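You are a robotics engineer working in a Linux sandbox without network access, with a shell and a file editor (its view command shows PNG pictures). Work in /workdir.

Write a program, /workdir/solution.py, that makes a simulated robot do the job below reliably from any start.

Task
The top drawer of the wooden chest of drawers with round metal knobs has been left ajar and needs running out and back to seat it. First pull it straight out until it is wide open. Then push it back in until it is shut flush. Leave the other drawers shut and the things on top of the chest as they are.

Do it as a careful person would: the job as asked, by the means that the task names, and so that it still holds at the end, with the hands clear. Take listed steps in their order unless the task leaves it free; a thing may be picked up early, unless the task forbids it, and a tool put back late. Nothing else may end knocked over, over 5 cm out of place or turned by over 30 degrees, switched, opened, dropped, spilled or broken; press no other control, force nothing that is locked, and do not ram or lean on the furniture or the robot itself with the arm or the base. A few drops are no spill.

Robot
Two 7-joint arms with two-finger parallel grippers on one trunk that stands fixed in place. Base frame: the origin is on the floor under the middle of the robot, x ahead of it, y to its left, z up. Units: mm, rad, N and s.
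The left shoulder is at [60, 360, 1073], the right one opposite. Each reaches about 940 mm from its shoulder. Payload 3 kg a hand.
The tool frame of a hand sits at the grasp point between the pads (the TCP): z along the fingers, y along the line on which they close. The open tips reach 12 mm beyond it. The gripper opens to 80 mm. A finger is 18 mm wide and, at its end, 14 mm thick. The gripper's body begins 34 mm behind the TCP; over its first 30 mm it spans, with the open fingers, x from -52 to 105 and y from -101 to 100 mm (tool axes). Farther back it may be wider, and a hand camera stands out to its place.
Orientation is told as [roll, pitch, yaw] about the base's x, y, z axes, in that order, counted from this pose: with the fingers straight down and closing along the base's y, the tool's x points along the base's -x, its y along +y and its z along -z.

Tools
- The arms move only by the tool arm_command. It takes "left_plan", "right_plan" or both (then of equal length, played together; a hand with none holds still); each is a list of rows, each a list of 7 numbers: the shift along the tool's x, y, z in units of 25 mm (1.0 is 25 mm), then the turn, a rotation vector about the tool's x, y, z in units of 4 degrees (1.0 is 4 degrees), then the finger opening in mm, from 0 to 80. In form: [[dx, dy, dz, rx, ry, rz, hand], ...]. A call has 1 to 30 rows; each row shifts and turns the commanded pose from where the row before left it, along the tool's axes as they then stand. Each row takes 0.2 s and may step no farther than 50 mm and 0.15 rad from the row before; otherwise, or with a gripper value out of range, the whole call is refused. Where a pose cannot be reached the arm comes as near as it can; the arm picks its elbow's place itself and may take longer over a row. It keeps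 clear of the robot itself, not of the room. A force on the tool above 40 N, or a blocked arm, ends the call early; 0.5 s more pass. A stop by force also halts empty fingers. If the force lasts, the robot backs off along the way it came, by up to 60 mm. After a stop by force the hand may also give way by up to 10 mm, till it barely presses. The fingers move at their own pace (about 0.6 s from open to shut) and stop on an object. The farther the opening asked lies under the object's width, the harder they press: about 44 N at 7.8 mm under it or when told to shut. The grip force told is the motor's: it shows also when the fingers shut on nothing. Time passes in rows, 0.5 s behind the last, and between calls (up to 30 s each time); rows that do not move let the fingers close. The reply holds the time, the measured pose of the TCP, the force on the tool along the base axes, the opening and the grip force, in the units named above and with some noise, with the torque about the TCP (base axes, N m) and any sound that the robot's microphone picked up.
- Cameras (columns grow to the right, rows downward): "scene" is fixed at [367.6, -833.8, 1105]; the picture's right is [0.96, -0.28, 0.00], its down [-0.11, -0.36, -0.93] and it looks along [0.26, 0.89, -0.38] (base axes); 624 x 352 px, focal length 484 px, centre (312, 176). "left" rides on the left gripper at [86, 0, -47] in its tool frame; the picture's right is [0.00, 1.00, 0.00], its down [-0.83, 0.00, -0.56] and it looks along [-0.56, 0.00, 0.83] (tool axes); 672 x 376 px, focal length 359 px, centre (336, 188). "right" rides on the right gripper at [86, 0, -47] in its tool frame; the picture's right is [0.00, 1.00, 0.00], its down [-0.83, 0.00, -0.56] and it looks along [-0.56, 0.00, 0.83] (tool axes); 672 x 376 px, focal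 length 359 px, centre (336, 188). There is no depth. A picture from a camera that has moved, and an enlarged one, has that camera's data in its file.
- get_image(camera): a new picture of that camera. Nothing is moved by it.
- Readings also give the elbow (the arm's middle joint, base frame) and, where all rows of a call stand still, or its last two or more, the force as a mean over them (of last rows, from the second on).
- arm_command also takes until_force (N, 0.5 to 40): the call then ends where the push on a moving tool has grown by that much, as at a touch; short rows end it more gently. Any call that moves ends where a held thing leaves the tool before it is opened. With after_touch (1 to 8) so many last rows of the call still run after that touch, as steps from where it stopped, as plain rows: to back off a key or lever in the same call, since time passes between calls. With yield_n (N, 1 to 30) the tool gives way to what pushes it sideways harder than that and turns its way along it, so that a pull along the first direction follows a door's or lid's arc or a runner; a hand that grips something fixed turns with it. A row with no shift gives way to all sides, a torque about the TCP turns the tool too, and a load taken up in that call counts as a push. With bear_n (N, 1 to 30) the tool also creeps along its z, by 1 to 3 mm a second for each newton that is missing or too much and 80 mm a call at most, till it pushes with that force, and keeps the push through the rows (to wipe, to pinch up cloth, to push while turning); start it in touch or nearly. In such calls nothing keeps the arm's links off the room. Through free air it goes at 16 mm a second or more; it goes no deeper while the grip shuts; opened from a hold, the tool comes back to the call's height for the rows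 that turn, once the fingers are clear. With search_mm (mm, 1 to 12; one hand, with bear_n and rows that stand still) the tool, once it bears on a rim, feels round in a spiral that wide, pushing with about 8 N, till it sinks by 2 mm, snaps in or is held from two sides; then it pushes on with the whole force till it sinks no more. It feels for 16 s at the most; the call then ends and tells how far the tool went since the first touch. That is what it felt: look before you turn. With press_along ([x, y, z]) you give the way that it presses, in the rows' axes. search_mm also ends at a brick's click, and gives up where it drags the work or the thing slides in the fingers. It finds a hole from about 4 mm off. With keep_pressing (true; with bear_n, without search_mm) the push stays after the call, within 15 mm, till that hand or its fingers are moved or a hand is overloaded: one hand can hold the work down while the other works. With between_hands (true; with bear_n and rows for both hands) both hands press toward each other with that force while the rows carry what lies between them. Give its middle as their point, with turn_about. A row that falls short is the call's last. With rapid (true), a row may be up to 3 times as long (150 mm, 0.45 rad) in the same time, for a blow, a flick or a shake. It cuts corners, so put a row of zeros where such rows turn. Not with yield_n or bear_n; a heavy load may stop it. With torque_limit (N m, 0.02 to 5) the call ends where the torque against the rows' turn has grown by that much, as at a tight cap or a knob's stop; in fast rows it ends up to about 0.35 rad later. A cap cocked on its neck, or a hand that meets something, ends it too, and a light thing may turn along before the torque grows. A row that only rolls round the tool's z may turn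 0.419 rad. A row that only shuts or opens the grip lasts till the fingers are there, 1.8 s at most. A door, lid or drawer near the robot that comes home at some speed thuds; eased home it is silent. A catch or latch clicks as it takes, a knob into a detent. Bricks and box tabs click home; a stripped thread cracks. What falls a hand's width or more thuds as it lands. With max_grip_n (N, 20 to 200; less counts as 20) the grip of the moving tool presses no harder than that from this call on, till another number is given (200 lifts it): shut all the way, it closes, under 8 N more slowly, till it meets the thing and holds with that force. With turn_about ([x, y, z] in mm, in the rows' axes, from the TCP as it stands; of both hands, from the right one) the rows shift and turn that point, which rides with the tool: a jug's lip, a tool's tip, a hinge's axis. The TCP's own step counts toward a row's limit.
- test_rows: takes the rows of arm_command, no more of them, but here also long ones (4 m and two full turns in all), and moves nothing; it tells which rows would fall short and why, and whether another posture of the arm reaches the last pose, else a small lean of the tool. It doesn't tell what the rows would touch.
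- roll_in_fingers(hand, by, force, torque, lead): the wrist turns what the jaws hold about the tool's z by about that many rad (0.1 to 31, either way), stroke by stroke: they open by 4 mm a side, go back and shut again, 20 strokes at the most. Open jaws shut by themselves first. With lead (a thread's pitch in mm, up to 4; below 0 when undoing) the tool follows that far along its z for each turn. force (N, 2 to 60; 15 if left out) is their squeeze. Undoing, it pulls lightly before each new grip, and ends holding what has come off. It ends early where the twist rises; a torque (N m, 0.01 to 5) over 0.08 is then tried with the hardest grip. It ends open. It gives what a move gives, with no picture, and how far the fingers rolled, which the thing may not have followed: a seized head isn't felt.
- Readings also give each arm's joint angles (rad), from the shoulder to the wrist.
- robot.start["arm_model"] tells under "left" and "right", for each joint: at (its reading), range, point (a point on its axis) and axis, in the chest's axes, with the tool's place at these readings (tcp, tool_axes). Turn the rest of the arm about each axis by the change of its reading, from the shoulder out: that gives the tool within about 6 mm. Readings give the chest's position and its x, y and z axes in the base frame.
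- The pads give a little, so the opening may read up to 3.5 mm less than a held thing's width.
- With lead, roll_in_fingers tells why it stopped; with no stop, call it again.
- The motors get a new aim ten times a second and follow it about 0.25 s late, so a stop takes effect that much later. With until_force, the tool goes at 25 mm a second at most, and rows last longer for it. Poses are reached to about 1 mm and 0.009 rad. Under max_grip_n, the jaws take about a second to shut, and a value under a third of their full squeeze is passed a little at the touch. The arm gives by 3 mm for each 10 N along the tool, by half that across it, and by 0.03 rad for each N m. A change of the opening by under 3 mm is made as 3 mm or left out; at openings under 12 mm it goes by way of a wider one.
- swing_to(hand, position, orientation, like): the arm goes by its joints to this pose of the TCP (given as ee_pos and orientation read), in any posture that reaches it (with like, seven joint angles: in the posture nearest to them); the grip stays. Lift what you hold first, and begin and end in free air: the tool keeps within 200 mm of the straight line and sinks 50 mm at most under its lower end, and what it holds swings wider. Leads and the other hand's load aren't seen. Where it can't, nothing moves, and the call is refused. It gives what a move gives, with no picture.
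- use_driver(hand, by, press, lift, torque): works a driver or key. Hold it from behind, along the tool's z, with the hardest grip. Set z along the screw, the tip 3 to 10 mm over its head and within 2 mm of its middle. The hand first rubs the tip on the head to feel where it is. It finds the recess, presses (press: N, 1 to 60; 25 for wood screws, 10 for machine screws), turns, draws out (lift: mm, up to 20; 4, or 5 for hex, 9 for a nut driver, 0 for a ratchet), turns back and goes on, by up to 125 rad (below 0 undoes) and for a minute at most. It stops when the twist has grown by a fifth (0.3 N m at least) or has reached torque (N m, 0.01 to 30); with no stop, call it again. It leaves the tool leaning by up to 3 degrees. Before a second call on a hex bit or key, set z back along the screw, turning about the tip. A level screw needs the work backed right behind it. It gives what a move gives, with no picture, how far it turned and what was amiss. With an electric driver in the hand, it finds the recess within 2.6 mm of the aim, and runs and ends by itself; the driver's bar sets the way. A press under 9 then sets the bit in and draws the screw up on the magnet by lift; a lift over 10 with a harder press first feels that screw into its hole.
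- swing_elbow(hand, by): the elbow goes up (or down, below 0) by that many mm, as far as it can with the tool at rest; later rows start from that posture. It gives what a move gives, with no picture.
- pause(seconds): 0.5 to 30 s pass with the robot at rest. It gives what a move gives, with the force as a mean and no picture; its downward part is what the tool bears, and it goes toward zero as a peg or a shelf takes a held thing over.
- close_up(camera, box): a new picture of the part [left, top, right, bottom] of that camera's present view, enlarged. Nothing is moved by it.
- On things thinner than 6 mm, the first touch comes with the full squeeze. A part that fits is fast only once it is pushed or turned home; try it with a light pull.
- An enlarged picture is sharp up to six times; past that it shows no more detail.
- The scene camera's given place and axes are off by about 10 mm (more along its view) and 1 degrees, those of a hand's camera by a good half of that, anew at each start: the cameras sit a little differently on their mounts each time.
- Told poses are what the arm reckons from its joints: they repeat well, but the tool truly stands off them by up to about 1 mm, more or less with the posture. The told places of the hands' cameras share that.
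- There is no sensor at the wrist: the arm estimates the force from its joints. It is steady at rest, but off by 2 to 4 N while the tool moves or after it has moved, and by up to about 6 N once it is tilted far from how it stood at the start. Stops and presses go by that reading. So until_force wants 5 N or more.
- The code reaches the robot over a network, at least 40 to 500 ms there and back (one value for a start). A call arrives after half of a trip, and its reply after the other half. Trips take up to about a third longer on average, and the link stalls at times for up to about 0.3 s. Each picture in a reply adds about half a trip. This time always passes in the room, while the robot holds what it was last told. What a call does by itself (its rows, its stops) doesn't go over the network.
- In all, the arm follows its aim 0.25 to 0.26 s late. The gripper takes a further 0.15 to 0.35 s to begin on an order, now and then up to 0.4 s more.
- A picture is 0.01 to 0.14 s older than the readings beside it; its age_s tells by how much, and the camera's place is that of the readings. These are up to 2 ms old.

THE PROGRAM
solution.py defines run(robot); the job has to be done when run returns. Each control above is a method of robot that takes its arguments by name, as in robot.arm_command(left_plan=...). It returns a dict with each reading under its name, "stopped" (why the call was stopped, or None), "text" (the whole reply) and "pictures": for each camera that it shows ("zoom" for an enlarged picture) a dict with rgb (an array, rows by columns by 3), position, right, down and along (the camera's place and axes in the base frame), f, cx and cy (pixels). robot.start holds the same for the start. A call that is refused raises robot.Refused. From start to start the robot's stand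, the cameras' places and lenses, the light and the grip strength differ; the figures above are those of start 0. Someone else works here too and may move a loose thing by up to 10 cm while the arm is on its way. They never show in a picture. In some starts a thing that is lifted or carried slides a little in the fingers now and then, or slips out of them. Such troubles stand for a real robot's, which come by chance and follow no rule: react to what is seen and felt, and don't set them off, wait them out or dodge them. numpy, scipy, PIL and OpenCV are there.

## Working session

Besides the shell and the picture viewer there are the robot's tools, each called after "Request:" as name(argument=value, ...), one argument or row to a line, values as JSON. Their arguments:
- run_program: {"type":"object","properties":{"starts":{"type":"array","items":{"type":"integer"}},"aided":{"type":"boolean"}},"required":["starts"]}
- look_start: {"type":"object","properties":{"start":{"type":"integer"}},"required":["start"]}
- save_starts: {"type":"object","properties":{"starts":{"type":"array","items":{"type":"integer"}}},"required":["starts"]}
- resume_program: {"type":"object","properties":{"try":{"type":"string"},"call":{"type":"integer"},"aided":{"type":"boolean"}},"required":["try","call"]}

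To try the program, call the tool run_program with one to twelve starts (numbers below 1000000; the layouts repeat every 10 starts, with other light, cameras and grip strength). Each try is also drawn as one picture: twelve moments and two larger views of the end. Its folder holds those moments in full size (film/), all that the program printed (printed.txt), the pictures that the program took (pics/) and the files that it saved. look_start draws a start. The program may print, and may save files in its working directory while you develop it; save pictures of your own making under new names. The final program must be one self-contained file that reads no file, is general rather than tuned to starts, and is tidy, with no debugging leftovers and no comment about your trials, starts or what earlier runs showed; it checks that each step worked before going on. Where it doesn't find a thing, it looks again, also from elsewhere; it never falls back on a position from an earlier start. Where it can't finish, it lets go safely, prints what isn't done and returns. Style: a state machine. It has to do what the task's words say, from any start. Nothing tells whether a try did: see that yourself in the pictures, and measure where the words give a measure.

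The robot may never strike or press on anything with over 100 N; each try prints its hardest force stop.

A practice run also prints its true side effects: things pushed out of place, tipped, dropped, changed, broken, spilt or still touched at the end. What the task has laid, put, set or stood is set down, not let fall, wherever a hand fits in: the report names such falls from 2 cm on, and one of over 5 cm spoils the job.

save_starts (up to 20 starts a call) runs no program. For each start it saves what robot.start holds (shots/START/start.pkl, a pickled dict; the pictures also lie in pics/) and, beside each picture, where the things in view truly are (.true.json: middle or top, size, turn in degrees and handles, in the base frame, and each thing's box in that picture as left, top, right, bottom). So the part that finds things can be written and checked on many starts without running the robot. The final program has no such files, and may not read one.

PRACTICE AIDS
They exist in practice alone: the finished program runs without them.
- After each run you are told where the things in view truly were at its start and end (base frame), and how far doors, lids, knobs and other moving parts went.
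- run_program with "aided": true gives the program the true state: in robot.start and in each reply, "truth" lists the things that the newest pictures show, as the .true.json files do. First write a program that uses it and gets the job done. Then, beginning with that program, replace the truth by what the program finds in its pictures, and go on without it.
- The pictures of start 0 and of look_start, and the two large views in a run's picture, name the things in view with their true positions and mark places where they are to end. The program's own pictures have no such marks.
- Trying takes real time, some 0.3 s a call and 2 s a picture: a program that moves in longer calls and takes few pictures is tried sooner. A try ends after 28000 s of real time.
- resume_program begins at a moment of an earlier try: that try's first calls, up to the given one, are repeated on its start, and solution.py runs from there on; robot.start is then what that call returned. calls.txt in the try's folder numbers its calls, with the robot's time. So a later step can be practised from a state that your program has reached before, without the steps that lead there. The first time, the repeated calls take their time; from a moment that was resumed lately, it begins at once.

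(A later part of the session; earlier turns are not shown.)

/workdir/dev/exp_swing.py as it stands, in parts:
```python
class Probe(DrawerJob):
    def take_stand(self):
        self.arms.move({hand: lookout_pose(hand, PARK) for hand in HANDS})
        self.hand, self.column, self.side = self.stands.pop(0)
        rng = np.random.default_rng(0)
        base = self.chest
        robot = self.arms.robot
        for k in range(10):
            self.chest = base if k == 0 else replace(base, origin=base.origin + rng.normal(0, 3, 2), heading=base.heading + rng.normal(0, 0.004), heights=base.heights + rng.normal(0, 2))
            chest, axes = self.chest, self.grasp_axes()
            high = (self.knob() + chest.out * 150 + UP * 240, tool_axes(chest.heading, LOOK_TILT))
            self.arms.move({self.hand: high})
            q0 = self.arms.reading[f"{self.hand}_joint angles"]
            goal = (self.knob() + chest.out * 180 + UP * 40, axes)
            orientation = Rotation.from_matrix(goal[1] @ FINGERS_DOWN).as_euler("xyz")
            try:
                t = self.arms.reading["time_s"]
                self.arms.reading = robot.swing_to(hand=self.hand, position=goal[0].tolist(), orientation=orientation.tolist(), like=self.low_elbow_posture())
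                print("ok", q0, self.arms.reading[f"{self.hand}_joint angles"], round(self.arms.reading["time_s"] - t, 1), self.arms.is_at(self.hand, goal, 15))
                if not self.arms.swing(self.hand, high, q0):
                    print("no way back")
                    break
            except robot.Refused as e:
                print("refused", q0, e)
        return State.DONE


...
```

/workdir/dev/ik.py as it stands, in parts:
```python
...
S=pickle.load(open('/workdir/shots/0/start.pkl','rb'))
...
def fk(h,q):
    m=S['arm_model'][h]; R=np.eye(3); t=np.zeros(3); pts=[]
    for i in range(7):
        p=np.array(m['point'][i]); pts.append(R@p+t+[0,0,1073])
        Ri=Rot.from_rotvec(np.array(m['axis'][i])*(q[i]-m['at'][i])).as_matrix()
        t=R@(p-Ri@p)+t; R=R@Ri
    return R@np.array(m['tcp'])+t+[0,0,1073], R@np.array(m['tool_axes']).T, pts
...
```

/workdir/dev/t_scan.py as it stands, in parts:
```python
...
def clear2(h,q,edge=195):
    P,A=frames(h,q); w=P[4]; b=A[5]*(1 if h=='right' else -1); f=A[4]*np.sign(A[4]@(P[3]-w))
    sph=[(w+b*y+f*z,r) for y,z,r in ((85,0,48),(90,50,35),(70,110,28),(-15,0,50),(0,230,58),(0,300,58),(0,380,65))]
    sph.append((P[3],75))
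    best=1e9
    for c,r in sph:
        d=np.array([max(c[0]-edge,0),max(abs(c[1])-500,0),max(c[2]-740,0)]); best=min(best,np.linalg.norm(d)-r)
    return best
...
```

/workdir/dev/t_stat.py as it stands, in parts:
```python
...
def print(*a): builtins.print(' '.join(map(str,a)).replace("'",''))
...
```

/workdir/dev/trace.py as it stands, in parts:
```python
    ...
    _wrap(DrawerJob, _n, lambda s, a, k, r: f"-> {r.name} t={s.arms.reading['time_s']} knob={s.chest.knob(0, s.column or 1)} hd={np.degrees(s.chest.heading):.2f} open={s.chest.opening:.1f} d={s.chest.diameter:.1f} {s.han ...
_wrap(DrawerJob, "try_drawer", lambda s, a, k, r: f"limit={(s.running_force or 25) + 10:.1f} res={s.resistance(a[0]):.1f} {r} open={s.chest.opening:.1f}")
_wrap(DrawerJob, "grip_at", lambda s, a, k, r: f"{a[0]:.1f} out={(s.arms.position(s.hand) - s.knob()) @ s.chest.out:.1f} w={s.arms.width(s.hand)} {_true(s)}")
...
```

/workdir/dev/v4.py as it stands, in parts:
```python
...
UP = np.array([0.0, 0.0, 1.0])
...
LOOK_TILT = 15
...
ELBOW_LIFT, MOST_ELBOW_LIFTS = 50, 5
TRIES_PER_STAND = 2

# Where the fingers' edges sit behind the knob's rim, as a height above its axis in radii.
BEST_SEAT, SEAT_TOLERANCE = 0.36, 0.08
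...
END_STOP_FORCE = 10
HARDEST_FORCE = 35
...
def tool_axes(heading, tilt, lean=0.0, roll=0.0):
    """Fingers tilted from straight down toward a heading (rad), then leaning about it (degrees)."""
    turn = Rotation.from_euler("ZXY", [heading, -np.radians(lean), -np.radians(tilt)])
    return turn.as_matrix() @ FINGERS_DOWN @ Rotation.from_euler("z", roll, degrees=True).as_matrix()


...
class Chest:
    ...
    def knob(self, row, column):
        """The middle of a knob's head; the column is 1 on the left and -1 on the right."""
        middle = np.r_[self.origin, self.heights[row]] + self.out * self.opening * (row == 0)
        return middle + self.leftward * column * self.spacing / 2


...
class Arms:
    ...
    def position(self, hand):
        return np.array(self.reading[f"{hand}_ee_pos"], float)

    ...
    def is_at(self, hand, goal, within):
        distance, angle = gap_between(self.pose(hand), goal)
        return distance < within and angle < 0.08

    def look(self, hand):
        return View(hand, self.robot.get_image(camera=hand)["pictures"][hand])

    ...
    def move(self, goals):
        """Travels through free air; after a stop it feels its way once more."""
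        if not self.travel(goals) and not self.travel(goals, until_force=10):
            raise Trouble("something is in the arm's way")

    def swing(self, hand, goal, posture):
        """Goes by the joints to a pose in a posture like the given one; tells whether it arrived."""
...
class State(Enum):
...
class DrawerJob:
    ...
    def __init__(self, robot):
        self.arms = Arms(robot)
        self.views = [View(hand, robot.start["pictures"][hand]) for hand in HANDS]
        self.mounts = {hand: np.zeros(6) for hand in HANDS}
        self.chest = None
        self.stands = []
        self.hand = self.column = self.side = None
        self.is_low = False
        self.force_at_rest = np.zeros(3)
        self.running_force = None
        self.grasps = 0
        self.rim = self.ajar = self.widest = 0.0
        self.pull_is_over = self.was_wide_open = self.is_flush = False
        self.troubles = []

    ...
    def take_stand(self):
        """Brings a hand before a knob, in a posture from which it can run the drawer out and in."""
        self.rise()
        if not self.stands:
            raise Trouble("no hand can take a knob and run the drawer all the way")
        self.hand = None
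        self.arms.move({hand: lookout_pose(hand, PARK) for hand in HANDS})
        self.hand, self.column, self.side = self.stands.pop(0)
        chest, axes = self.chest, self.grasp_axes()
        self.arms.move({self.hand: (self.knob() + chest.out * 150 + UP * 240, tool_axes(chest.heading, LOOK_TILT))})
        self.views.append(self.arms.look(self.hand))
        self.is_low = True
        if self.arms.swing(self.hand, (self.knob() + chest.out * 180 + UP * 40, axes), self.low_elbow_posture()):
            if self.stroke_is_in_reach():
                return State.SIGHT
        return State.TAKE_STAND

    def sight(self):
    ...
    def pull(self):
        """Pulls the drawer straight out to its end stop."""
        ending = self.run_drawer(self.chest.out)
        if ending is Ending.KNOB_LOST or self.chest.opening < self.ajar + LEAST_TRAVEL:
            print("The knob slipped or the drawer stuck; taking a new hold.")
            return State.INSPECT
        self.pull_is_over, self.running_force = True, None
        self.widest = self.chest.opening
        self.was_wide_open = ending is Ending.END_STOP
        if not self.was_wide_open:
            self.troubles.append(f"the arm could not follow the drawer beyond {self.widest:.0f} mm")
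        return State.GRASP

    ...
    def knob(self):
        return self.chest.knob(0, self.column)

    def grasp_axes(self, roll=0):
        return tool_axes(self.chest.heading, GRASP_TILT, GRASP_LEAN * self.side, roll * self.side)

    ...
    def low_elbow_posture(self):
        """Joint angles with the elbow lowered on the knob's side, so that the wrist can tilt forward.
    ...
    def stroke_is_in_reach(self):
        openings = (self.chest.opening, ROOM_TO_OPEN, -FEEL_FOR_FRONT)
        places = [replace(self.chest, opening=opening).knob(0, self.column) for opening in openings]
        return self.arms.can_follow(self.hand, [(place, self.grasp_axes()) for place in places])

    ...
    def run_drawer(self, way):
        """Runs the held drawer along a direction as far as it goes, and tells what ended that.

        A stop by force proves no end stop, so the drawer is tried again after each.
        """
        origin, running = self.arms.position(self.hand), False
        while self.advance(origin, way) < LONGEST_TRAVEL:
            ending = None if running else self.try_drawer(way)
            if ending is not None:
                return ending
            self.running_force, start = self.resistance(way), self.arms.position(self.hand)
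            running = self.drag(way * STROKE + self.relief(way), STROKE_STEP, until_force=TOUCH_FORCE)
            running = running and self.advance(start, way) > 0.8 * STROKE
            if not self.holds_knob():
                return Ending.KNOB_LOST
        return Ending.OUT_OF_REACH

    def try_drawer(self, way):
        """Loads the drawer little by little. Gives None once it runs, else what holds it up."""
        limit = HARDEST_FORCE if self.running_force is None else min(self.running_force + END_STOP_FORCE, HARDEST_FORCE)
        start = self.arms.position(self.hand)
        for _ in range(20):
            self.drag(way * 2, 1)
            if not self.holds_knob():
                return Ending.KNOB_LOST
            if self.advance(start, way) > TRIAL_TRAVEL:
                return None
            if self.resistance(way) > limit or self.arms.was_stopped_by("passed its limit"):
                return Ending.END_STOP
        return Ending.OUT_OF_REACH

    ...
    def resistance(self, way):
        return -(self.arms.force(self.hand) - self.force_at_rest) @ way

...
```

Request:
run_program(
  starts=[61,64,60],
  aided=true,
)

```text
start 61: the program ran to its end; ended at 89 s after 37 calls; force stops 0; side effects: none; picture: runs/028_start61/film.png
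truly, at the start (base frame, mm): top chest drawer middle [817.0, -200.0, 679.0], slid to 50.0 (shut 0.0, open 343.0); microfibre cloth middle [865.0, -367.0, 803.0], its own corners [[732.0, -240.0, 803.0], [737.0, -490.0, 803.0], [989.0, -488.0, 803.0], [985.0, -239.0, 804.0]], 100% lying open; ink pad middle [1018.0, -120.0, 808.0], turned -90.0 degrees; tape measure middle [877.0, 50.0, 686.0], turned 20.0 degrees; kitchen scale middle [878.0, 180.0, 809.0], turned -90.0 degrees; second chest drawer middle [866.0, -200.0, 514.0], slid to 0.0 (shut 0.0, open 343.0)
truly, at the end (base frame, mm): top chest drawer middle [817.0, -200.0, 679.0], slid to 50.0 (shut 0.0, open 343.0); kitchen scale tare button middle [792.0, 125.0, 819.0], slid to -0.0 (shut 0.0, open 2.0); index card middle [808.0, -50.0, 800.0], turned -90.0 degrees; kitchen scale middle [878.0, 180.0, 809.0], turned -90.0 degrees; tumbler middle [838.0, -600.0, 846.0], turned 0.0 degrees; microfibre cloth middle [865.0, -367.0, 803.0], its own corners [[732.0, -240.0, 803.0], [737.0, -490.0, 803.0], [989.0, -488.0, 803.0], [985.0, -239.0, 804.0]], 100% lying open
truly, parts that move: top chest drawer slides from 0 (shut) to 343 (open) mm: 50 at the start, 50 to 50 on the way, 50 at the end; second chest drawer slides from 0 (shut) to 343 (open) mm: 0 at the start, 0 to 0 on the way, 0 at the end; kitchen scale tare button slides from 0 (shut) to 2 (open) mm: -0 at the start, -0 to -0 on the way, -0 at the end
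ok [0.166, 0.082, 0.452, 2.414, -0.419, 0.468, 0.974] [1.918, 1.119, -0.969, 2.351, -0.482, 0.136, 1.529] 3.6 True
ok [0.215, 0.082, 0.408, 2.414, -0.428, 0.469, 0.984] [1.922, 1.124, -0.967, 2.351, -0.459, 0.134, 1.515] 3.6 True
ok [0.236, 0.07, 0.389, 2.421, -0.408, 0.476, 0.969] [1.927, 1.11, -0.967, 2.361, -0.44, 0.14, 1.491] 3.5 True
ok [0.255, 0.084, 0.37, 2.412, -0.415, 0.473, 0.972] [1.922, 1.117, -0.965, 2.347, -0.482, 0.141, 1.532] 3.5 True
ok [0.281, 0.072, 0.342, 2.431, -0.398, 0.461, 0.956] [1.937, 1.127, -0.967, 2.365, -0.459, 0.126, 1.522] 3.5 True
ok [0.325, 0.072, 0.3, 2.421, -0.394, 0.466, 0.958] [1.922, 1.108, -0.967, 2.356, -0.469, 0.141, 1.515] 3.4 True
ok [0.351, 0.072, 0.26, 2.428, -0.382, 0.454, 0.934] [1.925, 1.131, -0.974, 2.368, -0.445, 0.108, 1.494] 3.4 True
ok [0.389, 0.086, 0.223, 2.412, -0.382, 0.457, 0.934] [1.908, 1.129, -0.965, 2.346, -0.469, 0.126, 1.515] 3.3 True
ok [0.412, 0.075, 0.206, 2.419, -0.384, 0.464, 0.935] [1.918, 1.122, -0.97, 2.356, -0.485, 0.126, 1.531] 3.3 True
ok [0.44, 0.072, 0.18, 2.419, -0.365, 0.468, 0.932] [1.918, 1.115, -0.967, 2.354, -0.476, 0.141, 1.522] 3.2 True
Not done: the top drawer was not pulled wide open.
Not done: the top drawer was not seen shut flush.

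start 64: the program ran to its end; ended at 92 s after 35 calls; force stops 0; side effects: none; picture: runs/028_start64/film.png
truly, at the start (base frame, mm): top chest drawer middle [896.0, 401.0, 679.0], slid to 50.0 (shut 0.0, open 343.0); kitchen scale tare button middle [648.0, 613.0, 819.0], slid to -0.0 (shut 0.0, open 2.0); kitchen scale middle [670.0, 713.0, 809.0], turned -45.0 degrees; index card middle [783.0, 501.0, 800.0], turned -45.0 degrees; tape measure middle [762.0, 620.0, 686.0], turned 65.0 degrees
truly, at the end (base frame, mm): top chest drawer middle [896.0, 401.0, 679.0], slid to 50.0 (shut 0.0, open 343.0); kitchen scale tare button middle [648.0, 613.0, 819.0], slid to -0.0 (shut 0.0, open 2.0); index card middle [783.0, 501.0, 800.0], turned -45.0 degrees; kitchen scale middle [670.0, 713.0, 809.0], turned -45.0 degrees
truly, parts that move: top chest drawer slides from 0 (shut) to 343 (open) mm: 50 at the start, 50 to 50 on the way, 50 at the end; kitchen scale tare button slides from 0 (shut) to 2 (open) mm: -0 at the start, -0 to -0 on the way, -0 at the end
ok [-0.639, -0.243, 0.71, 2.742, -0.098, 0.408, 0.944] [1.457, 0.984, -0.927, 2.553, -0.417, 0.264, 1.66] 4.3 True
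ok [-0.627, -0.237, 0.7, 2.735, -0.113, 0.419, 0.963] [1.457, 0.983, -0.923, 2.548, -0.4, 0.278, 1.644] 4.3 True
ok [-0.59, -0.248, 0.663, 2.744, -0.113, 0.419, 0.962] [1.468, 0.981, -0.929, 2.557, -0.405, 0.274, 1.653] 4.3 True
refused [-0.599, -0.241, 0.674, 2.742, -0.113, 0.421, 0.955] it found no way there; nothing moved
ok [-0.592, -0.251, 0.663, 2.756, -0.103, 0.414, 0.941] [1.475, 0.99, -0.925, 2.569, -0.403, 0.258, 1.658] 4.4 True
ok [-0.604, -0.25, 0.679, 2.74, -0.101, 0.424, 0.951] [1.471, 0.983, -0.93, 2.557, -0.401, 0.272, 1.648] 4.3 True
refused [-0.616, -0.239, 0.672, 2.74, -0.124, 0.414, 0.953] it found no way there; nothing moved
ok [-0.628, -0.22, 0.691, 2.724, -0.15, 0.421, 0.972] [1.442, 0.99, -0.922, 2.541, -0.417, 0.267, 1.653] 4.3 True
ok [-0.597, -0.237, 0.658, 2.74, -0.14, 0.414, 0.965] [1.463, 0.993, -0.927, 2.555, -0.405, 0.264, 1.656] 4.3 True
ok [-0.564, -0.232, 0.623, 2.737, -0.14, 0.421, 0.963] [1.463, 0.99, -0.929, 2.555, -0.4, 0.267, 1.642] 4.2 True
Not done: the top drawer was not pulled wide open.
Not done: the top drawer was not seen shut flush.

start 60: the program ran to its end; ended at 85 s after 37 calls; force stops 0; side effects: none; picture: runs/028_start60/film.png
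truly, at the start (base frame, mm): top chest drawer middle [867.0, -300.0, 679.0], slid to 50.0 (shut 0.0, open 343.0); kitchen scale tare button middle [842.0, 25.0, 819.0], slid to -0.0 (shut 0.0, open 2.0); microfibre cloth middle [915.0, -467.0, 803.0], its own corners [[782.0, -340.0, 803.0], [787.0, -590.0, 803.0], [1039.0, -588.0, 803.0], [1035.0, -339.0, 804.0]], 100% lying open; index card middle [858.0, -150.0, 800.0], turned -90.0 degrees; kitchen scale middle [928.0, 80.0, 809.0], turned -90.0 degrees
truly, at the end (base frame, mm): top chest drawer middle [867.0, -300.0, 679.0], slid to 50.0 (shut 0.0, open 343.0); kitchen scale tare button middle [842.0, 25.0, 819.0], slid to -0.0 (shut 0.0, open 2.0); index card middle [858.0, -150.0, 800.0], turned -90.0 degrees; kitchen scale middle [928.0, 80.0, 809.0], turned -90.0 degrees
truly, parts that move: top chest drawer slides from 0 (shut) to 343 (open) mm: 50 at the start, 50 to 50 on the way, 50 at the end; kitchen scale tare button slides from 0 (shut) to 2 (open) mm: -0 at the start, -0 to -0 on the way, -0 at the end
ok [0.297, 0.213, 0.286, 2.238, -0.428, 0.513, 0.932] [1.77, 1.15, -0.949, 2.206, -0.463, 0.152, 1.445] 3.3 True
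ok [0.305, 0.211, 0.279, 2.241, -0.419, 0.515, 0.925] [1.77, 1.15, -0.953, 2.208, -0.482, 0.152, 1.457] 3.2 True
ok [0.321, 0.201, 0.267, 2.25, -0.41, 0.511, 0.918] [1.775, 1.14, -0.953, 2.218, -0.473, 0.145, 1.447] 3.2 True
ok [0.337, 0.206, 0.246, 2.248, -0.403, 0.508, 0.916] [1.773, 1.152, -0.953, 2.217, -0.454, 0.147, 1.442] 3.4 True
ok [0.353, 0.202, 0.239, 2.255, -0.407, 0.508, 0.927] [1.775, 1.141, -0.944, 2.215, -0.466, 0.157, 1.452] 3.2 True
ok [0.354, 0.199, 0.232, 2.251, -0.391, 0.504, 0.902] [1.78, 1.148, -0.958, 2.218, -0.471, 0.148, 1.45] 3.2 True
ok [0.377, 0.213, 0.216, 2.236, -0.4, 0.51, 0.922] [1.765, 1.145, -0.946, 2.196, -0.463, 0.164, 1.44] 3.2 True
ok [0.367, 0.222, 0.218, 2.227, -0.396, 0.51, 0.909] [1.754, 1.154, -0.944, 2.187, -0.483, 0.166, 1.459] 3.2 True
ok [0.374, 0.211, 0.216, 2.238, -0.387, 0.517, 0.913] [1.763, 1.143, -0.942, 2.197, -0.468, 0.169, 1.45] 3.1 True
ok [0.398, 0.206, 0.192, 2.243, -0.382, 0.504, 0.902] [1.766, 1.143, -0.949, 2.204, -0.473, 0.155, 1.447] 3.1 True
Not done: the top drawer was not pulled wide open.
Not done: the top drawer was not seen shut flush.
```

```bash
cd /workdir && cat dev/ik.py | head -70; sed -n 1,50p dev/t_scan.py
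```

```text
import numpy as np, pickle
from scipy.spatial.transform import Rotation as Rot
from scipy.optimize import minimize
np.set_printoptions(precision=2, suppress=True, linewidth=200)
S=pickle.load(open('/workdir/shots/0/start.pkl','rb'))
DOWN=np.diag([-1.,1,-1])
def fk(h,q):
    m=S['arm_model'][h]; R=np.eye(3); t=np.zeros(3); pts=[]
    for i in range(7):
        p=np.array(m['point'][i]); pts.append(R@p+t+[0,0,1073])
        Ri=Rot.from_rotvec(np.array(m['axis'][i])*(q[i]-m['at'][i])).as_matrix()
        t=R@(p-Ri@p)+t; R=R@Ri
    return R@np.array(m['tcp'])+t+[0,0,1073], R@np.array(m['tool_axes']).T, pts
def best(h,p,R,q0):
    rng=np.array(S['arm_model'][h]['range'])
    def eq(x):
        pp,RR,_=fk(h,x[:7]); return np.r_[(pp-p)/300,Rot.from_matrix(RR@R.T).as_rotvec()]
    r=minimize(lambda x:-x[7],np.r_[q0,0],constraints=[{'type':'eq','fun':eq},{'type':'ineq','fun':lambda x:np.r_[x[:7]-rng[:,0]-x[7],rng[:,1]-x[:7]-x[7]]}],method='SLSQP',options={'maxiter':60})
    return r.x[:7], (r.x[7] if np.abs(eq(r.x)).max()<1e-3 else -9)
if __name__=='__main__':
  for name,h,k,yaw in [('A','right',(696,-47),0),('A','left',(696,-47),0),('A','right',(696,-553),0),('C','right',(696,-97),0),('C','left',(696,-97),0),('C','right',(696,-603),0),('B','left',(646,53),0),('B','right',(646,53),0),('B','right',(646,-453),0),('D','left',(596,459),45)]:
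    n=-np.array([np.cos(np.radians(yaw)),np.sin(np.radians(yaw)),0])
    for tilt,phi in ((45,0),(40,0),(45,30),(45,-30)):
        R=Rot.from_rotvec(n*np.radians(phi)).as_matrix()@Rot.from_euler('xyz',[0,-tilt,yaw],degrees=True).as_matrix()@DOWN
        q=np.array([1.2,1.2,-.6,2,0,-.3,.8]); 
        if k[1]<-400: q=np.array([-1.2,1.2,.6,2,0,-.3,-.8])
        ms=[]
        for s in (-50,50,150,220,293):
            q,m=best(h,np.r_[k,698]+n*s,R,q); ms.append(m)
        print(name,h,k,tilt,phi,np.array(ms),q)
import sys; sys.path.insert(0,'dev')
from t_clear import *
RNG=np.array(S['arm_model']['left']['range'])
def clear2(h,q,edge=195):
    P,A=frames(h,q); w=P[4]; b=A[5]*(1 if h=='right' else -1); f=A[4]*np.sign(A[4]@(P[3]-w))
    sph=[(w+b*y+f*z,r) for y,z,r in ((85,0,48),(90,50,35),(70,110,28),(-15,0,50),(0,230,58),(0,300,58),(0,380,65))]
    sph.append((P[3],75))
    best=1e9
    for c,r in sph:
        d=np.array([max(c[0]-edge,0),max(abs(c[1])-500,0),max(c[2]-740,0)]); best=min(best,np.linalg.norm(d)-r)
    return best
def swivel(h,q):
    P,A=frames(h,q); s,e,w=P[0],P[3],P[4]; a=(w-s)/np.linalg.norm(w-s); u=np.array([0,0,1.])-a*a[2]; u/=np.linalg.norm(u); v=np.cross(a,u)
    return np.arctan2((e-s)@v,(e-s)@u)
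def ik_sw(h,p,R,q0,sw):
    def res(q):
        pp,RR,_=fk(h,q); return np.r_[(pp-p),300*Rot.from_matrix(RR@R.T).as_rotvec(),300*((swivel(h,q)-sw+np.pi)%(2*np.pi)-np.pi)]
    r=least_squares(res,q0,max_nfev=40); return r.x,r.cost
def family(h,p,R,q0,step=0.08,n=14):
    out={}
    s0=swivel(h,q0)
    for d in (1,-1):
        q=q0
        for i in range(0 if d==1 else 1,n):
            q,c=ik_sw(h,p,R,q,s0+d*i*step)
            if c>1: break
            out[d*i]=q
    return [out[k] for k in sorted(out)]
if __name__=='__main__':
    inw=np.array([2.1,1.25,-.85,2.45,.1,.1,1.3]); outw=inw*[-1,1,-1,1,-1,1,-1]
    for name,h,k,side,q0 in (('C r in','right',(403,-97),1,inw),('B l in','left',(353,53),-1,inw),('B r in','right',(353,53),1,inw),('C l in','left',(403,-97),-1,inw),('A r out','right',(403,-553),-1,outw),('C r out','right',(403,-603),-1,outw),('B r out','right',(353,-453),-1,outw)):
        for lean in (0,15,30,45,60):
            fam=family(h,np.r_[k,698.],tool(0,45,0,lean*side),q0)
            s=''
            for t in (-0.3,-0.15,0.025,0.2):
                ok=[q for q in fam if abs(q[5]-t)<0.1]
                if ok:
                    q=min(ok,key=lambda q:abs(q[5]-t)); s+=' | q6 %5.2f clr %4.0f q1 %5.2f q2 %.2f q4 %.2f q7 %5.2f'%(q[5],clear2(h,q),q[0],q[1],q[3],q[6])
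                else: s+=' |'+' '*45
            print(name,'%2d'%lean,s,flush=True)
```

```bash
cd /workdir && cat > dev/t_swing.py <<'EOF'
import sys; sys.path.insert(0,'dev')
from ik import *
print(np.array(S['arm_model']['left']['range']).T)
cases=[('D','left',[-0.639,-0.243,0.71,2.742,-0.098,0.408,0.944],[1.457,0.984,-0.927,2.553,-0.417,0.264,1.66],(596,459,698),45),
('Dref','left',[-0.599,-0.241,0.674,2.742,-0.113,0.421,0.955],[1.465,0.985,-0.927,2.556,-0.405,0.267,1.655],(596,459,698),45),
('B','left',[0.182,0.086,0.436,2.414,-0.424,0.469,0.976],[1.909,1.119,-0.963,2.344,-0.476,0.143,1.52],(646,53,698),0),
('A','right',[0.297,0.213,0.286,2.238,-0.428,0.513,0.932],[1.77,1.15,-0.949,2.206,-0.463,0.152,1.445],(696,-47,698),0)]
for n,h,a,b,k,yaw in cases:
    a,b,k=map(np.array,(a,b,k)); out=-np.array([np.cos(np.radians(yaw)),np.sin(np.radians(yaw)),0]); lf=np.cross([0,0,1],-out)
    P=np.array([fk(h,a+(b-a)*t)[0] for t in np.linspace(0,1,11)])
    u=(P[-1]-P[0])/np.linalg.norm(P[-1]-P[0]); dev=np.linalg.norm(np.cross(P-P[0],u),axis=1)
    print(n,'dev',dev.round(),'\n  out',((P-k)@out).round(),'\n  left',((P-k)@lf).round(),'\n  z',P[:,2].round())
EOF
python3 dev/t_swing.py
```

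```text
[[-2.86 -1.73 -2.86  0.1  -2.86 -0.58 -3.65]
 [ 2.86  1.73  2.86  3.04  2.86  3.12  2.08]]
D dev [ 0. 33. 60. 80. 92. 97. 94. 84. 66. 39.  0.] 
  out [149. 176. 205. 234. 258. 274. 277. 264. 239. 207. 178.] 
  left [  5. -18. -32. -35. -27.  -9.  13.  34.  44.  36.   5.] 
  z [938. 910. 874. 831. 788. 747. 714. 693. 689. 704. 739.]
Dref dev [ 0. 32. 59. 79. 92. 96. 94. 84. 66. 38.  0.] 
  out [152. 179. 208. 237. 260. 275. 277. 265. 239. 208. 180.] 
  left [  5. -18. -31. -33. -25.  -7.  15.  35.  44.  36.   5.] 
  z [938. 909. 872. 829. 786. 746. 714. 694. 690. 705. 739.]
B dev [ 0. 20. 36. 48. 57. 63. 64. 61. 51. 32.  0.] 
  out [153. 173. 195. 218. 237. 248. 250. 241. 223. 201. 181.] 
  left [  2. -13. -20. -19. -10.   6.  23.  36.  41.  31.   2.] 
  z [939. 891. 841. 792. 748. 713. 688. 677. 682. 702. 738.]
A dev [ 0. 12. 22. 29. 36. 41. 45. 45. 39. 25.  0.] 
  out [147. 163. 182. 199. 214. 223. 225. 220. 208. 193. 180.] 
  left [  2.  12.  16.  14.   6.  -5. -17. -26. -28. -18.   5.] 
  z [939. 887. 837. 790. 750. 718. 697. 688. 691. 708. 738.]
```

```bash
cd /workdir && cat >> dev/t_swing.py <<'EOF'
from scipy.optimize import least_squares
from t_scan import clear2
def near(h,q,shift):
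    p,R,_=fk(h,q)
    f=lambda x:np.r_[fk(h,x)[0]-p-shift,300*Rot.from_matrix(fk(h,x)[1]@R.T).as_rotvec(),3*(x-q)]
    return least_squares(f,q).x
for n,h,a,b,k,yaw in cases:
    if n=='Dref': continue
    a,b,k=map(np.array,(a,b,k)); out=-np.array([np.cos(np.radians(yaw)),np.sin(np.radians(yaw)),0])
    for s,e in (((150,240),(180,40)),((150,300),(180,40)),((150,340),(180,40)),((150,340),(150,40)),((130,340),(150,60)),((150,380),(150,60))):
        a2=near(h,a,out*(s[0]-150)+[0,0,s[1]-240]); b2=near(h,b,out*(e[0]-180)+[0,0,e[1]-40])
        Q=[a2+(b2-a2)*t for t in np.linspace(0,1,21)]
        P=np.array([fk(h,q)[0] for q in Q])
        print(n,s,e,'sink %.0f'%(P[-1,2]-P[:,2].min()),'minout %.0f'%((P-k)@out).min(),'clr %.0f'%min(clear2(h,q) for q in Q),a2)
EOF
python3 dev/t_swing.py | tail -18
```

```text
D (150, 240) (180, 40) sink 50 minout 149 clr 107 [-0.64 -0.24  0.71  2.74 -0.1   0.41  0.94]
D (150, 300) (180, 40) sink 38 minout 149 clr 112 [-0.52 -0.4   0.59  2.69  0.04  0.6   0.81]
D (150, 340) (180, 40) sink 31 minout 149 clr 114 [-0.48 -0.47  0.55  2.64  0.07  0.72  0.77]
D (150, 340) (150, 40) sink 34 minout 148 clr 124 [-0.48 -0.47  0.55  2.64  0.07  0.72  0.77]
D (130, 340) (150, 60) sink 42 minout 129 clr 136 [-0.53 -0.43  0.55  2.61  0.05  0.71  0.76]
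D (150, 380) (150, 60) sink 34 minout 148 clr 138 [-0.47 -0.53  0.51  2.58  0.09  0.84  0.74]
B (150, 240) (180, 40) sink 61 minout 153 clr 67 [ 0.18  0.09  0.44  2.41 -0.42  0.47  0.98]
B (150, 300) (180, 40) sink 49 minout 153 clr 71 [ 0.2  -0.05  0.43  2.39 -0.24  0.6   0.83]
B (150, 340) (180, 40) sink 41 minout 153 clr 73 [ 0.23 -0.12  0.41  2.35 -0.17  0.7   0.77]
B (150, 340) (150, 40) sink 39 minout 151 clr 86 [ 0.23 -0.12  0.41  2.35 -0.17  0.7   0.77]
B (130, 340) (150, 60) sink 47 minout 133 clr 98 [ 0.2  -0.07  0.42  2.29 -0.2   0.7   0.76]
B (150, 380) (150, 60) sink 38 minout 151 clr 100 [ 0.26 -0.17  0.38  2.29 -0.13  0.8   0.73]
A (150, 240) (180, 40) sink 50 minout 147 clr 96 [ 0.3   0.21  0.29  2.24 -0.43  0.51  0.93]
A (150, 300) (180, 40) sink 40 minout 147 clr 98 [ 0.29  0.1   0.31  2.21 -0.31  0.64  0.83]
A (150, 340) (180, 40) sink 34 minout 147 clr 99 [ 0.3   0.04  0.31  2.17 -0.25  0.73  0.78]
A (150, 340) (150, 40) sink 30 minout 147 clr 119 [ 0.3   0.04  0.31  2.17 -0.25  0.73  0.78]
A (130, 340) (150, 60) sink 36 minout 127 clr 129 [ 0.28  0.09  0.31  2.11 -0.26  0.74  0.77]
A (150, 380) (150, 60) sink 29 minout 145 clr 130 [ 0.31 -0.01  0.3   2.12 -0.21  0.82  0.74]
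```

```bash
cd /workdir && sed -i 's/UP \* 240/UP * 340/; s/range(10)/range(16)/' dev/exp_swing.py && python3 - <<'EOF'
p='/workdir/dev/exp_swing.py'
s=open(p).read()
s=s.replace('print("ok", q0, self.arms.reading[f"{self.hand}_joint angles"], round(self.arms.reading["time_s"] - t, 1), self.arms.is_at(self.hand, goal, 15))','print("ok", self.arms.reading[f"{self.hand}_joint angles"][4], round(self.arms.reading["time_s"] - t, 1), self.arms.is_at(self.hand, goal, 15), end="; ")')
open(p,'w').write(s)
EOF
cat dev/v4.py dev/exp_swing.py > solution.py
```

```text
(no output)
```

Request:
run_program(
  starts=[61,64,74,62],
  aided=true,
)

```text
start 61: the program ran to its end; ended at 136 s after 55 calls; force stops 0; side effects: none; picture: runs/029_start61/film.png
truly, at the start (base frame, mm): top chest drawer middle [817.0, -200.0, 679.0], slid to 50.0 (shut 0.0, open 343.0); microfibre cloth middle [865.0, -367.0, 803.0], its own corners [[732.0, -240.0, 803.0], [737.0, -490.0, 803.0], [989.0, -488.0, 803.0], [985.0, -239.0, 804.0]], 100% lying open; ink pad middle [1018.0, -120.0, 808.0], turned -90.0 degrees; tape measure middle [877.0, 50.0, 686.0], turned 20.0 degrees; kitchen scale middle [878.0, 180.0, 809.0], turned -90.0 degrees; second chest drawer middle [866.0, -200.0, 514.0], slid to 0.0 (shut 0.0, open 343.0)
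truly, at the end (base frame, mm): top chest drawer middle [817.0, -200.0, 679.0], slid to 50.0 (shut 0.0, open 343.0); kitchen scale tare button middle [792.0, 125.0, 819.0], slid to -0.0 (shut 0.0, open 2.0); index card middle [808.0, -50.0, 800.0], turned -90.0 degrees; tumbler middle [838.0, -600.0, 846.0], turned 0.0 degrees; microfibre cloth middle [865.0, -367.0, 803.0], its own corners [[732.0, -240.0, 803.0], [737.0, -490.0, 803.0], [989.0, -488.0, 803.0], [985.0, -239.0, 804.0]], 100% lying open
truly, parts that move: top chest drawer slides from 0 (shut) to 343 (open) mm: 50 at the start, 50 to 50 on the way, 50 at the end; second chest drawer slides from 0 (shut) to 343 (open) mm: 0 at the start, 0 to 0 on the way, 0 at the end; kitchen scale tare button slides from 0 (shut) to 2 (open) mm: -0 at the start, -0 to -0 on the way, -0 at the end
ok -0.45 3.6 True; ok -0.45 3.6 True; ok -0.461 3.6 True; ok -0.445 3.6 True; ok -0.454 3.5 True; ok -0.466 3.5 True; ok -0.461 3.4 True; ok -0.445 3.4 True; ok -0.464 3.4 True; ok -0.463 3.4 True; ok -0.464 3.3 True; ok -0.457 3.4 True; ok -0.447 3.4 True; ok -0.442 3.3 True; ok -0.443 3.3 True; ok -0.454 3.3 True; Not done: the top drawer was not pulled wide open.
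Not done: the top drawer was not seen shut flush.

start 64: the program ran to its end; ended at 160 s after 55 calls; force stops 0; side effects: none; picture: runs/029_start64/film.png
truly, at the start (base frame, mm): top chest drawer middle [896.0, 401.0, 679.0], slid to 50.0 (shut 0.0, open 343.0); kitchen scale tare button middle [648.0, 613.0, 819.0], slid to -0.0 (shut 0.0, open 2.0); kitchen scale middle [670.0, 713.0, 809.0], turned -45.0 degrees; index card middle [783.0, 501.0, 800.0], turned -45.0 degrees; tape measure middle [762.0, 620.0, 686.0], turned 65.0 degrees
truly, at the end (base frame, mm): top chest drawer middle [896.0, 401.0, 679.0], slid to 50.0 (shut 0.0, open 343.0); kitchen scale tare button middle [648.0, 613.0, 819.0], slid to -0.0 (shut 0.0, open 2.0); index card middle [783.0, 501.0, 800.0], turned -45.0 degrees
truly, parts that move: top chest drawer slides from 0 (shut) to 343 (open) mm: 50 at the start, 50 to 50 on the way, 50 at the end; kitchen scale tare button slides from 0 (shut) to 2 (open) mm: -0 at the start, -0 to -0 on the way, -0 at the end
ok -0.407 4.1 True; ok -0.403 4.0 True; ok -0.396 4.1 True; ok -0.387 4.1 True; ok -0.398 4.1 True; ok -0.391 4.1 True; ok -0.422 4.1 True; ok -0.386 4.1 True; ok -0.4 4.1 True; ok -0.387 4.1 True; ok -0.396 4.1 True; ok -0.391 4.0 True; ok -0.391 4.1 True; ok -0.407 4.1 True; ok -0.396 4.1 True; ok -0.387 4.1 True; Not done: the top drawer was not pulled wide open.
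Not done: the top drawer was not seen shut flush.

start 74: the program ran to its end; ended at 150 s after 55 calls; force stops 0; side effects: none; picture: runs/029_start74/film.png
truly, at the start (base frame, mm): top chest drawer middle [896.0, 401.0, 679.0], slid to 50.0 (shut 0.0, open 343.0); kitchen scale middle [670.0, 713.0, 809.0], turned -45.0 degrees; index card middle [783.0, 501.0, 800.0], turned -45.0 degrees; tape measure middle [762.0, 620.0, 686.0], turned 65.0 degrees
truly, at the end (base frame, mm): top chest drawer middle [896.0, 401.0, 679.0], slid to 50.0 (shut 0.0, open 343.0); kitchen scale tare button middle [648.0, 613.0, 819.0], slid to -0.0 (shut 0.0, open 2.0); index card middle [783.0, 501.0, 800.0], turned -45.0 degrees
truly, parts that move: top chest drawer slides from 0 (shut) to 343 (open) mm: 50 at the start, 50 to 50 on the way, 50 at the end; kitchen scale tare button slides from 0 (shut) to 2 (open) mm: -0 at the start, -0 to -0 on the way, -0 at the end
ok -0.403 4.0 True; ok -0.408 4.0 True; ok -0.394 3.9 True; ok -0.407 3.9 True; ok -0.393 3.9 True; ok -0.4 3.9 True; ok -0.41 3.9 True; ok -0.405 3.9 True; ok -0.398 3.9 True; ok -0.403 3.9 True; ok -0.386 3.9 True; ok -0.403 3.9 True; ok -0.396 3.9 True; ok -0.393 3.9 True; ok -0.396 3.9 True; ok -0.408 3.9 True; Not done: the top drawer was not pulled wide open.
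Not done: the top drawer was not seen shut flush.

start 62: the program ran to its end; ended at 167 s after 55 calls; force stops 0; side effects: none; picture: runs/029_start62/film.png
truly, at the start (base frame, mm): top chest drawer middle [867.0, -350.0, 679.0], slid to 50.0 (shut 0.0, open 343.0); kitchen scale tare button middle [842.0, -25.0, 819.0], slid to -0.0 (shut 0.0, open 2.0); kitchen scale middle [928.0, 30.0, 809.0], turned -90.0 degrees; index card middle [858.0, -200.0, 800.0], turned -90.0 degrees; tape measure middle [927.0, -100.0, 686.0], turned 20.0 degrees
truly, at the end (base frame, mm): top chest drawer middle [867.0, -350.0, 679.0], slid to 50.0 (shut 0.0, open 343.0); kitchen scale tare button middle [842.0, -25.0, 819.0], slid to -0.0 (shut 0.0, open 2.0); index card middle [858.0, -200.0, 800.0], turned -90.0 degrees
truly, parts that move: top chest drawer slides from 0 (shut) to 343 (open) mm: 50 at the start, 50 to 50 on the way, 50 at the end; kitchen scale tare button slides from 0 (shut) to 2 (open) mm: -0 at the start, -0 to -0 on the way, -0 at the end
ok -0.468 4.8 True; ok -0.501 4.7 True; ok -0.517 4.5 True; ok -0.471 4.5 True; ok -0.435 4.3 True; ok -0.482 4.3 True; ok -0.433 4.3 True; ok -0.475 4.4 True; ok -0.408 4.4 True; ok -0.431 4.5 True; ok -0.419 4.4 True; ok -0.412 4.3 True; ok -0.426 4.2 True; ok -0.44 4.3 True; ok -0.442 3.9 True; ok -0.422 3.7 True; Not done: the top drawer was not pulled wide open.
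Not done: the top drawer was not seen shut flush.
```

```bash
cd /workdir && python3 - <<'EOF'
p='dev/v4.py'
s=open(p).read()
def rep(a,b):
    global s
    assert s.count(a)==1,(a,s.count(a))
    s=s.replace(a,b)
rep("TRIES_PER_STAND = 2\n","TRIES_PER_STAND = 2\nSWING_HEIGHTS = (340, 380, 300)\n")
rep('''        chest, axes = self.chest, self.grasp_axes()
        self.arms.move({self.hand: (self.knob() + chest.out * 150 + UP * 240, tool_axes(chest.heading, LOOK_TILT))})
        self.views.append(self.arms.look(self.hand))
        self.is_low = True
        if self.arms.swing(self.hand, (self.knob() + chest.out * 180 + UP * 40, axes), self.low_elbow_posture()):
            if self.stroke_is_in_reach():
                return State.SIGHT
        return State.TAKE_STAND
''','''        knob, out = self.knob(), self.chest.out
        for height in SWING_HEIGHTS:
            self.arms.move({self.hand: (knob + out * 150 + UP * height, tool_axes(self.chest.heading, LOOK_TILT))})
            self.views.append(self.arms.look(self.hand))
            self.is_low = True
            if self.arms.swing(self.hand, (knob + out * 180 + UP * 40, self.grasp_axes()), self.low_elbow_posture()):
                return State.SIGHT if self.stroke_is_in_reach() else State.TAKE_STAND
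        return State.TAKE_STAND
''')
rep("        self.running_force = None\n        self.grasps","        self.running_forces = []\n        self.grasps")
rep("        self.pull_is_over, self.running_force = True, None\n","        self.pull_is_over, self.running_forces = True, []\n")
rep("            self.running_force, start = self.resistance(way), self.arms.position(self.hand)\n",
    "            self.running_forces.append(self.resistance(way))\n            start = self.arms.position(self.hand)\n")
rep("        limit = HARDEST_FORCE if self.running_force is None else min(self.running_force + END_STOP_FORCE, HARDEST_FORCE)\n",
    "        limit = min(max(self.running_forces, default=HARDEST_FORCE) + END_STOP_FORCE, HARDEST_FORCE)\n")
open(p,'w').write(s)
p='dev/trace.py'
s=open(p).read()
s=s.replace("(s.running_force or 25) + 10","min(35, max(s.running_forces, default=25) + 10)")
open(p,'w').write(s)
EOF
cat > dev/exp_reach.py <<'EOF'


class Probe(DrawerJob):
    def grasp(self):
        global ROOM_TO_OPEN, FEEL_FOR_FRONT
        res = []
        for ROOM_TO_OPEN in (360, 380, 400, 420, 450, 480):
            res.append((ROOM_TO_OPEN, self.stroke_is_in_reach()))
        ROOM_TO_OPEN = 360
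        for FEEL_FOR_FRONT in (18, 50, 100):
            res.append((-FEEL_FOR_FRONT, self.stroke_is_in_reach()))
        print(self.hand, len(self.views), res)
        return State.WITHDRAW


def run(robot):
    Probe(robot).run()
EOF
cat dev/v4.py dev/exp_reach.py > solution.py
```

```text
(no output)
```

Request:
run_program(
  starts=[61,74,62,60],
  aided=true,
)

```text
start 61: the program ran to its end; ended at 30 s after 31 calls; force stops 0; side effects: none; picture: runs/030_start61/film.png
truly, at the start (base frame, mm): top chest drawer middle [817.0, -200.0, 679.0], slid to 50.0 (shut 0.0, open 343.0); microfibre cloth middle [865.0, -367.0, 803.0], its own corners [[732.0, -240.0, 803.0], [737.0, -490.0, 803.0], [989.0, -488.0, 803.0], [985.0, -239.0, 804.0]], 100% lying open; ink pad middle [1018.0, -120.0, 808.0], turned -90.0 degrees; tape measure middle [877.0, 50.0, 686.0], turned 20.0 degrees; kitchen scale middle [878.0, 180.0, 809.0], turned -90.0 degrees; second chest drawer middle [866.0, -200.0, 514.0], slid to 0.0 (shut 0.0, open 343.0)
truly, at the end (base frame, mm): top chest drawer middle [817.0, -200.0, 679.0], slid to 50.0 (shut 0.0, open 343.0); index card middle [808.0, -50.0, 800.0], turned -90.0 degrees; kitchen scale middle [878.0, 180.0, 809.0], turned -90.0 degrees; tape measure middle [877.0, 50.0, 686.0], turned 20.0 degrees; tumbler middle [838.0, -600.0, 846.0], turned 0.0 degrees; microfibre cloth middle [865.0, -367.0, 803.0], its own corners [[732.0, -240.0, 803.0], [737.0, -490.0, 803.0], [989.0, -488.0, 803.0], [985.0, -239.0, 804.0]], 100% lying open
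truly, parts that move: top chest drawer slides from 0 (shut) to 343 (open) mm: 50 at the start, 50 to 50 on the way, 50 at the end; second chest drawer slides from 0 (shut) to 343 (open) mm: 0 at the start, 0 to 0 on the way, 0 at the end; kitchen scale tare button slides from 0 (shut) to 2 (open) mm: -0 at the start, -0 to -0 on the way, -0 at the end
left 7 [(360, True), (380, True), (400, True), (420, False), (450, False), (480, False), (-18, True), (-50, True), (-100, True)]
Not done: the top drawer was not pulled wide open.
Not done: the top drawer was not seen shut flush.

start 74: the program ran to its end; ended at 30 s after 31 calls; force stops 0; side effects: none; picture: runs/030_start74/film.png
truly, at the start (base frame, mm): top chest drawer middle [896.0, 401.0, 679.0], slid to 50.0 (shut 0.0, open 343.0); kitchen scale middle [670.0, 713.0, 809.0], turned -45.0 degrees; index card middle [783.0, 501.0, 800.0], turned -45.0 degrees; tape measure middle [762.0, 620.0, 686.0], turned 65.0 degrees
truly, at the end (base frame, mm): top chest drawer middle [896.0, 401.0, 679.0], slid to 50.0 (shut 0.0, open 343.0); index card middle [783.0, 501.0, 800.0], turned -45.0 degrees; kitchen scale middle [670.0, 713.0, 809.0], turned -45.0 degrees; tape measure middle [762.0, 620.0, 686.0], turned 65.0 degrees
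truly, parts that move: top chest drawer slides from 0 (shut) to 343 (open) mm: 50 at the start, 50 to 50 on the way, 50 at the end; kitchen scale tare button slides from 0 (shut) to 2 (open) mm: -0 at the start, -0 to -0 on the way, -0 at the end; second chest drawer slides from 0 (shut) to 343 (open) mm: 0 at the start, 0 to 0 on the way, 0 at the end
left 7 [(360, True), (380, True), (400, True), (420, True), (450, True), (480, True), (-18, True), (-50, True), (-100, True)]
Not done: the top drawer was not pulled wide open.
Not done: the top drawer was not seen shut flush.

start 62: the program ran to its end; ended at 35 s after 31 calls; force stops 0; side effects: none; picture: runs/030_start62/film.png
truly, at the start (base frame, mm): top chest drawer middle [867.0, -350.0, 679.0], slid to 50.0 (shut 0.0, open 343.0); kitchen scale tare button middle [842.0, -25.0, 819.0], slid to -0.0 (shut 0.0, open 2.0); kitchen scale middle [928.0, 30.0, 809.0], turned -90.0 degrees; index card middle [858.0, -200.0, 800.0], turned -90.0 degrees; tape measure middle [927.0, -100.0, 686.0], turned 20.0 degrees
truly, at the end (base frame, mm): top chest drawer middle [867.0, -350.0, 679.0], slid to 50.0 (shut 0.0, open 343.0); kitchen scale tare button middle [842.0, -25.0, 819.0], slid to -0.0 (shut 0.0, open 2.0); index card middle [858.0, -200.0, 800.0], turned -90.0 degrees; kitchen scale middle [928.0, 30.0, 809.0], turned -90.0 degrees; tape measure middle [927.0, -100.0, 686.0], turned 20.0 degrees
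truly, parts that move: top chest drawer slides from 0 (shut) to 343 (open) mm: 50 at the start, 50 to 50 on the way, 50 at the end; kitchen scale tare button slides from 0 (shut) to 2 (open) mm: -0 at the start, -0 to -0 on the way, -0 at the end; second chest drawer slides from 0 (shut) to 343 (open) mm: 0 at the start, 0 to 0 on the way, 0 at the end
right 7 [(360, True), (380, True), (400, True), (420, True), (450, True), (480, False), (-18, True), (-50, True), (-100, True)]
Not done: the top drawer was not pulled wide open.
Not done: the top drawer was not seen shut flush.

start 60: the program ran to its end; ended at 33 s after 31 calls; force stops 0; side effects: none; picture: runs/030_start60/film.png
truly, at the start (base frame, mm): top chest drawer middle [867.0, -300.0, 679.0], slid to 50.0 (shut 0.0, open 343.0); kitchen scale tare button middle [842.0, 25.0, 819.0], slid to -0.0 (shut 0.0, open 2.0); microfibre cloth middle [915.0, -467.0, 803.0], its own corners [[782.0, -340.0, 803.0], [787.0, -590.0, 803.0], [1039.0, -588.0, 803.0], [1035.0, -339.0, 804.0]], 100% lying open; index card middle [858.0, -150.0, 800.0], turned -90.0 degrees; kitchen scale middle [928.0, 80.0, 809.0], turned -90.0 degrees
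truly, at the end (base frame, mm): top chest drawer middle [867.0, -300.0, 679.0], slid to 50.0 (shut 0.0, open 343.0); kitchen scale tare button middle [842.0, 25.0, 819.0], slid to -0.0 (shut 0.0, open 2.0); index card middle [858.0, -150.0, 800.0], turned -90.0 degrees; kitchen scale middle [928.0, 80.0, 809.0], turned -90.0 degrees; tape measure middle [927.0, -50.0, 686.0], turned 20.0 degrees
truly, parts that move: top chest drawer slides from 0 (shut) to 343 (open) mm: 50 at the start, 50 to 50 on the way, 50 at the end; kitchen scale tare button slides from 0 (shut) to 2 (open) mm: -0 at the start, -0 to -0 on the way, -0 at the end; second chest drawer slides from 0 (shut) to 343 (open) mm: 0 at the start, 0 to 0 on the way, 0 at the end
right 7 [(360, True), (380, True), (400, True), (420, True), (450, True), (480, False), (-18, True), (-50, True), (-100, True)]
Not done: the top drawer was not pulled wide open.
Not done: the top drawer was not seen shut flush.
```

```bash
cd /workdir && cat dev/v4.py dev/trace.py > solution.py
```

```text
(no output)
```

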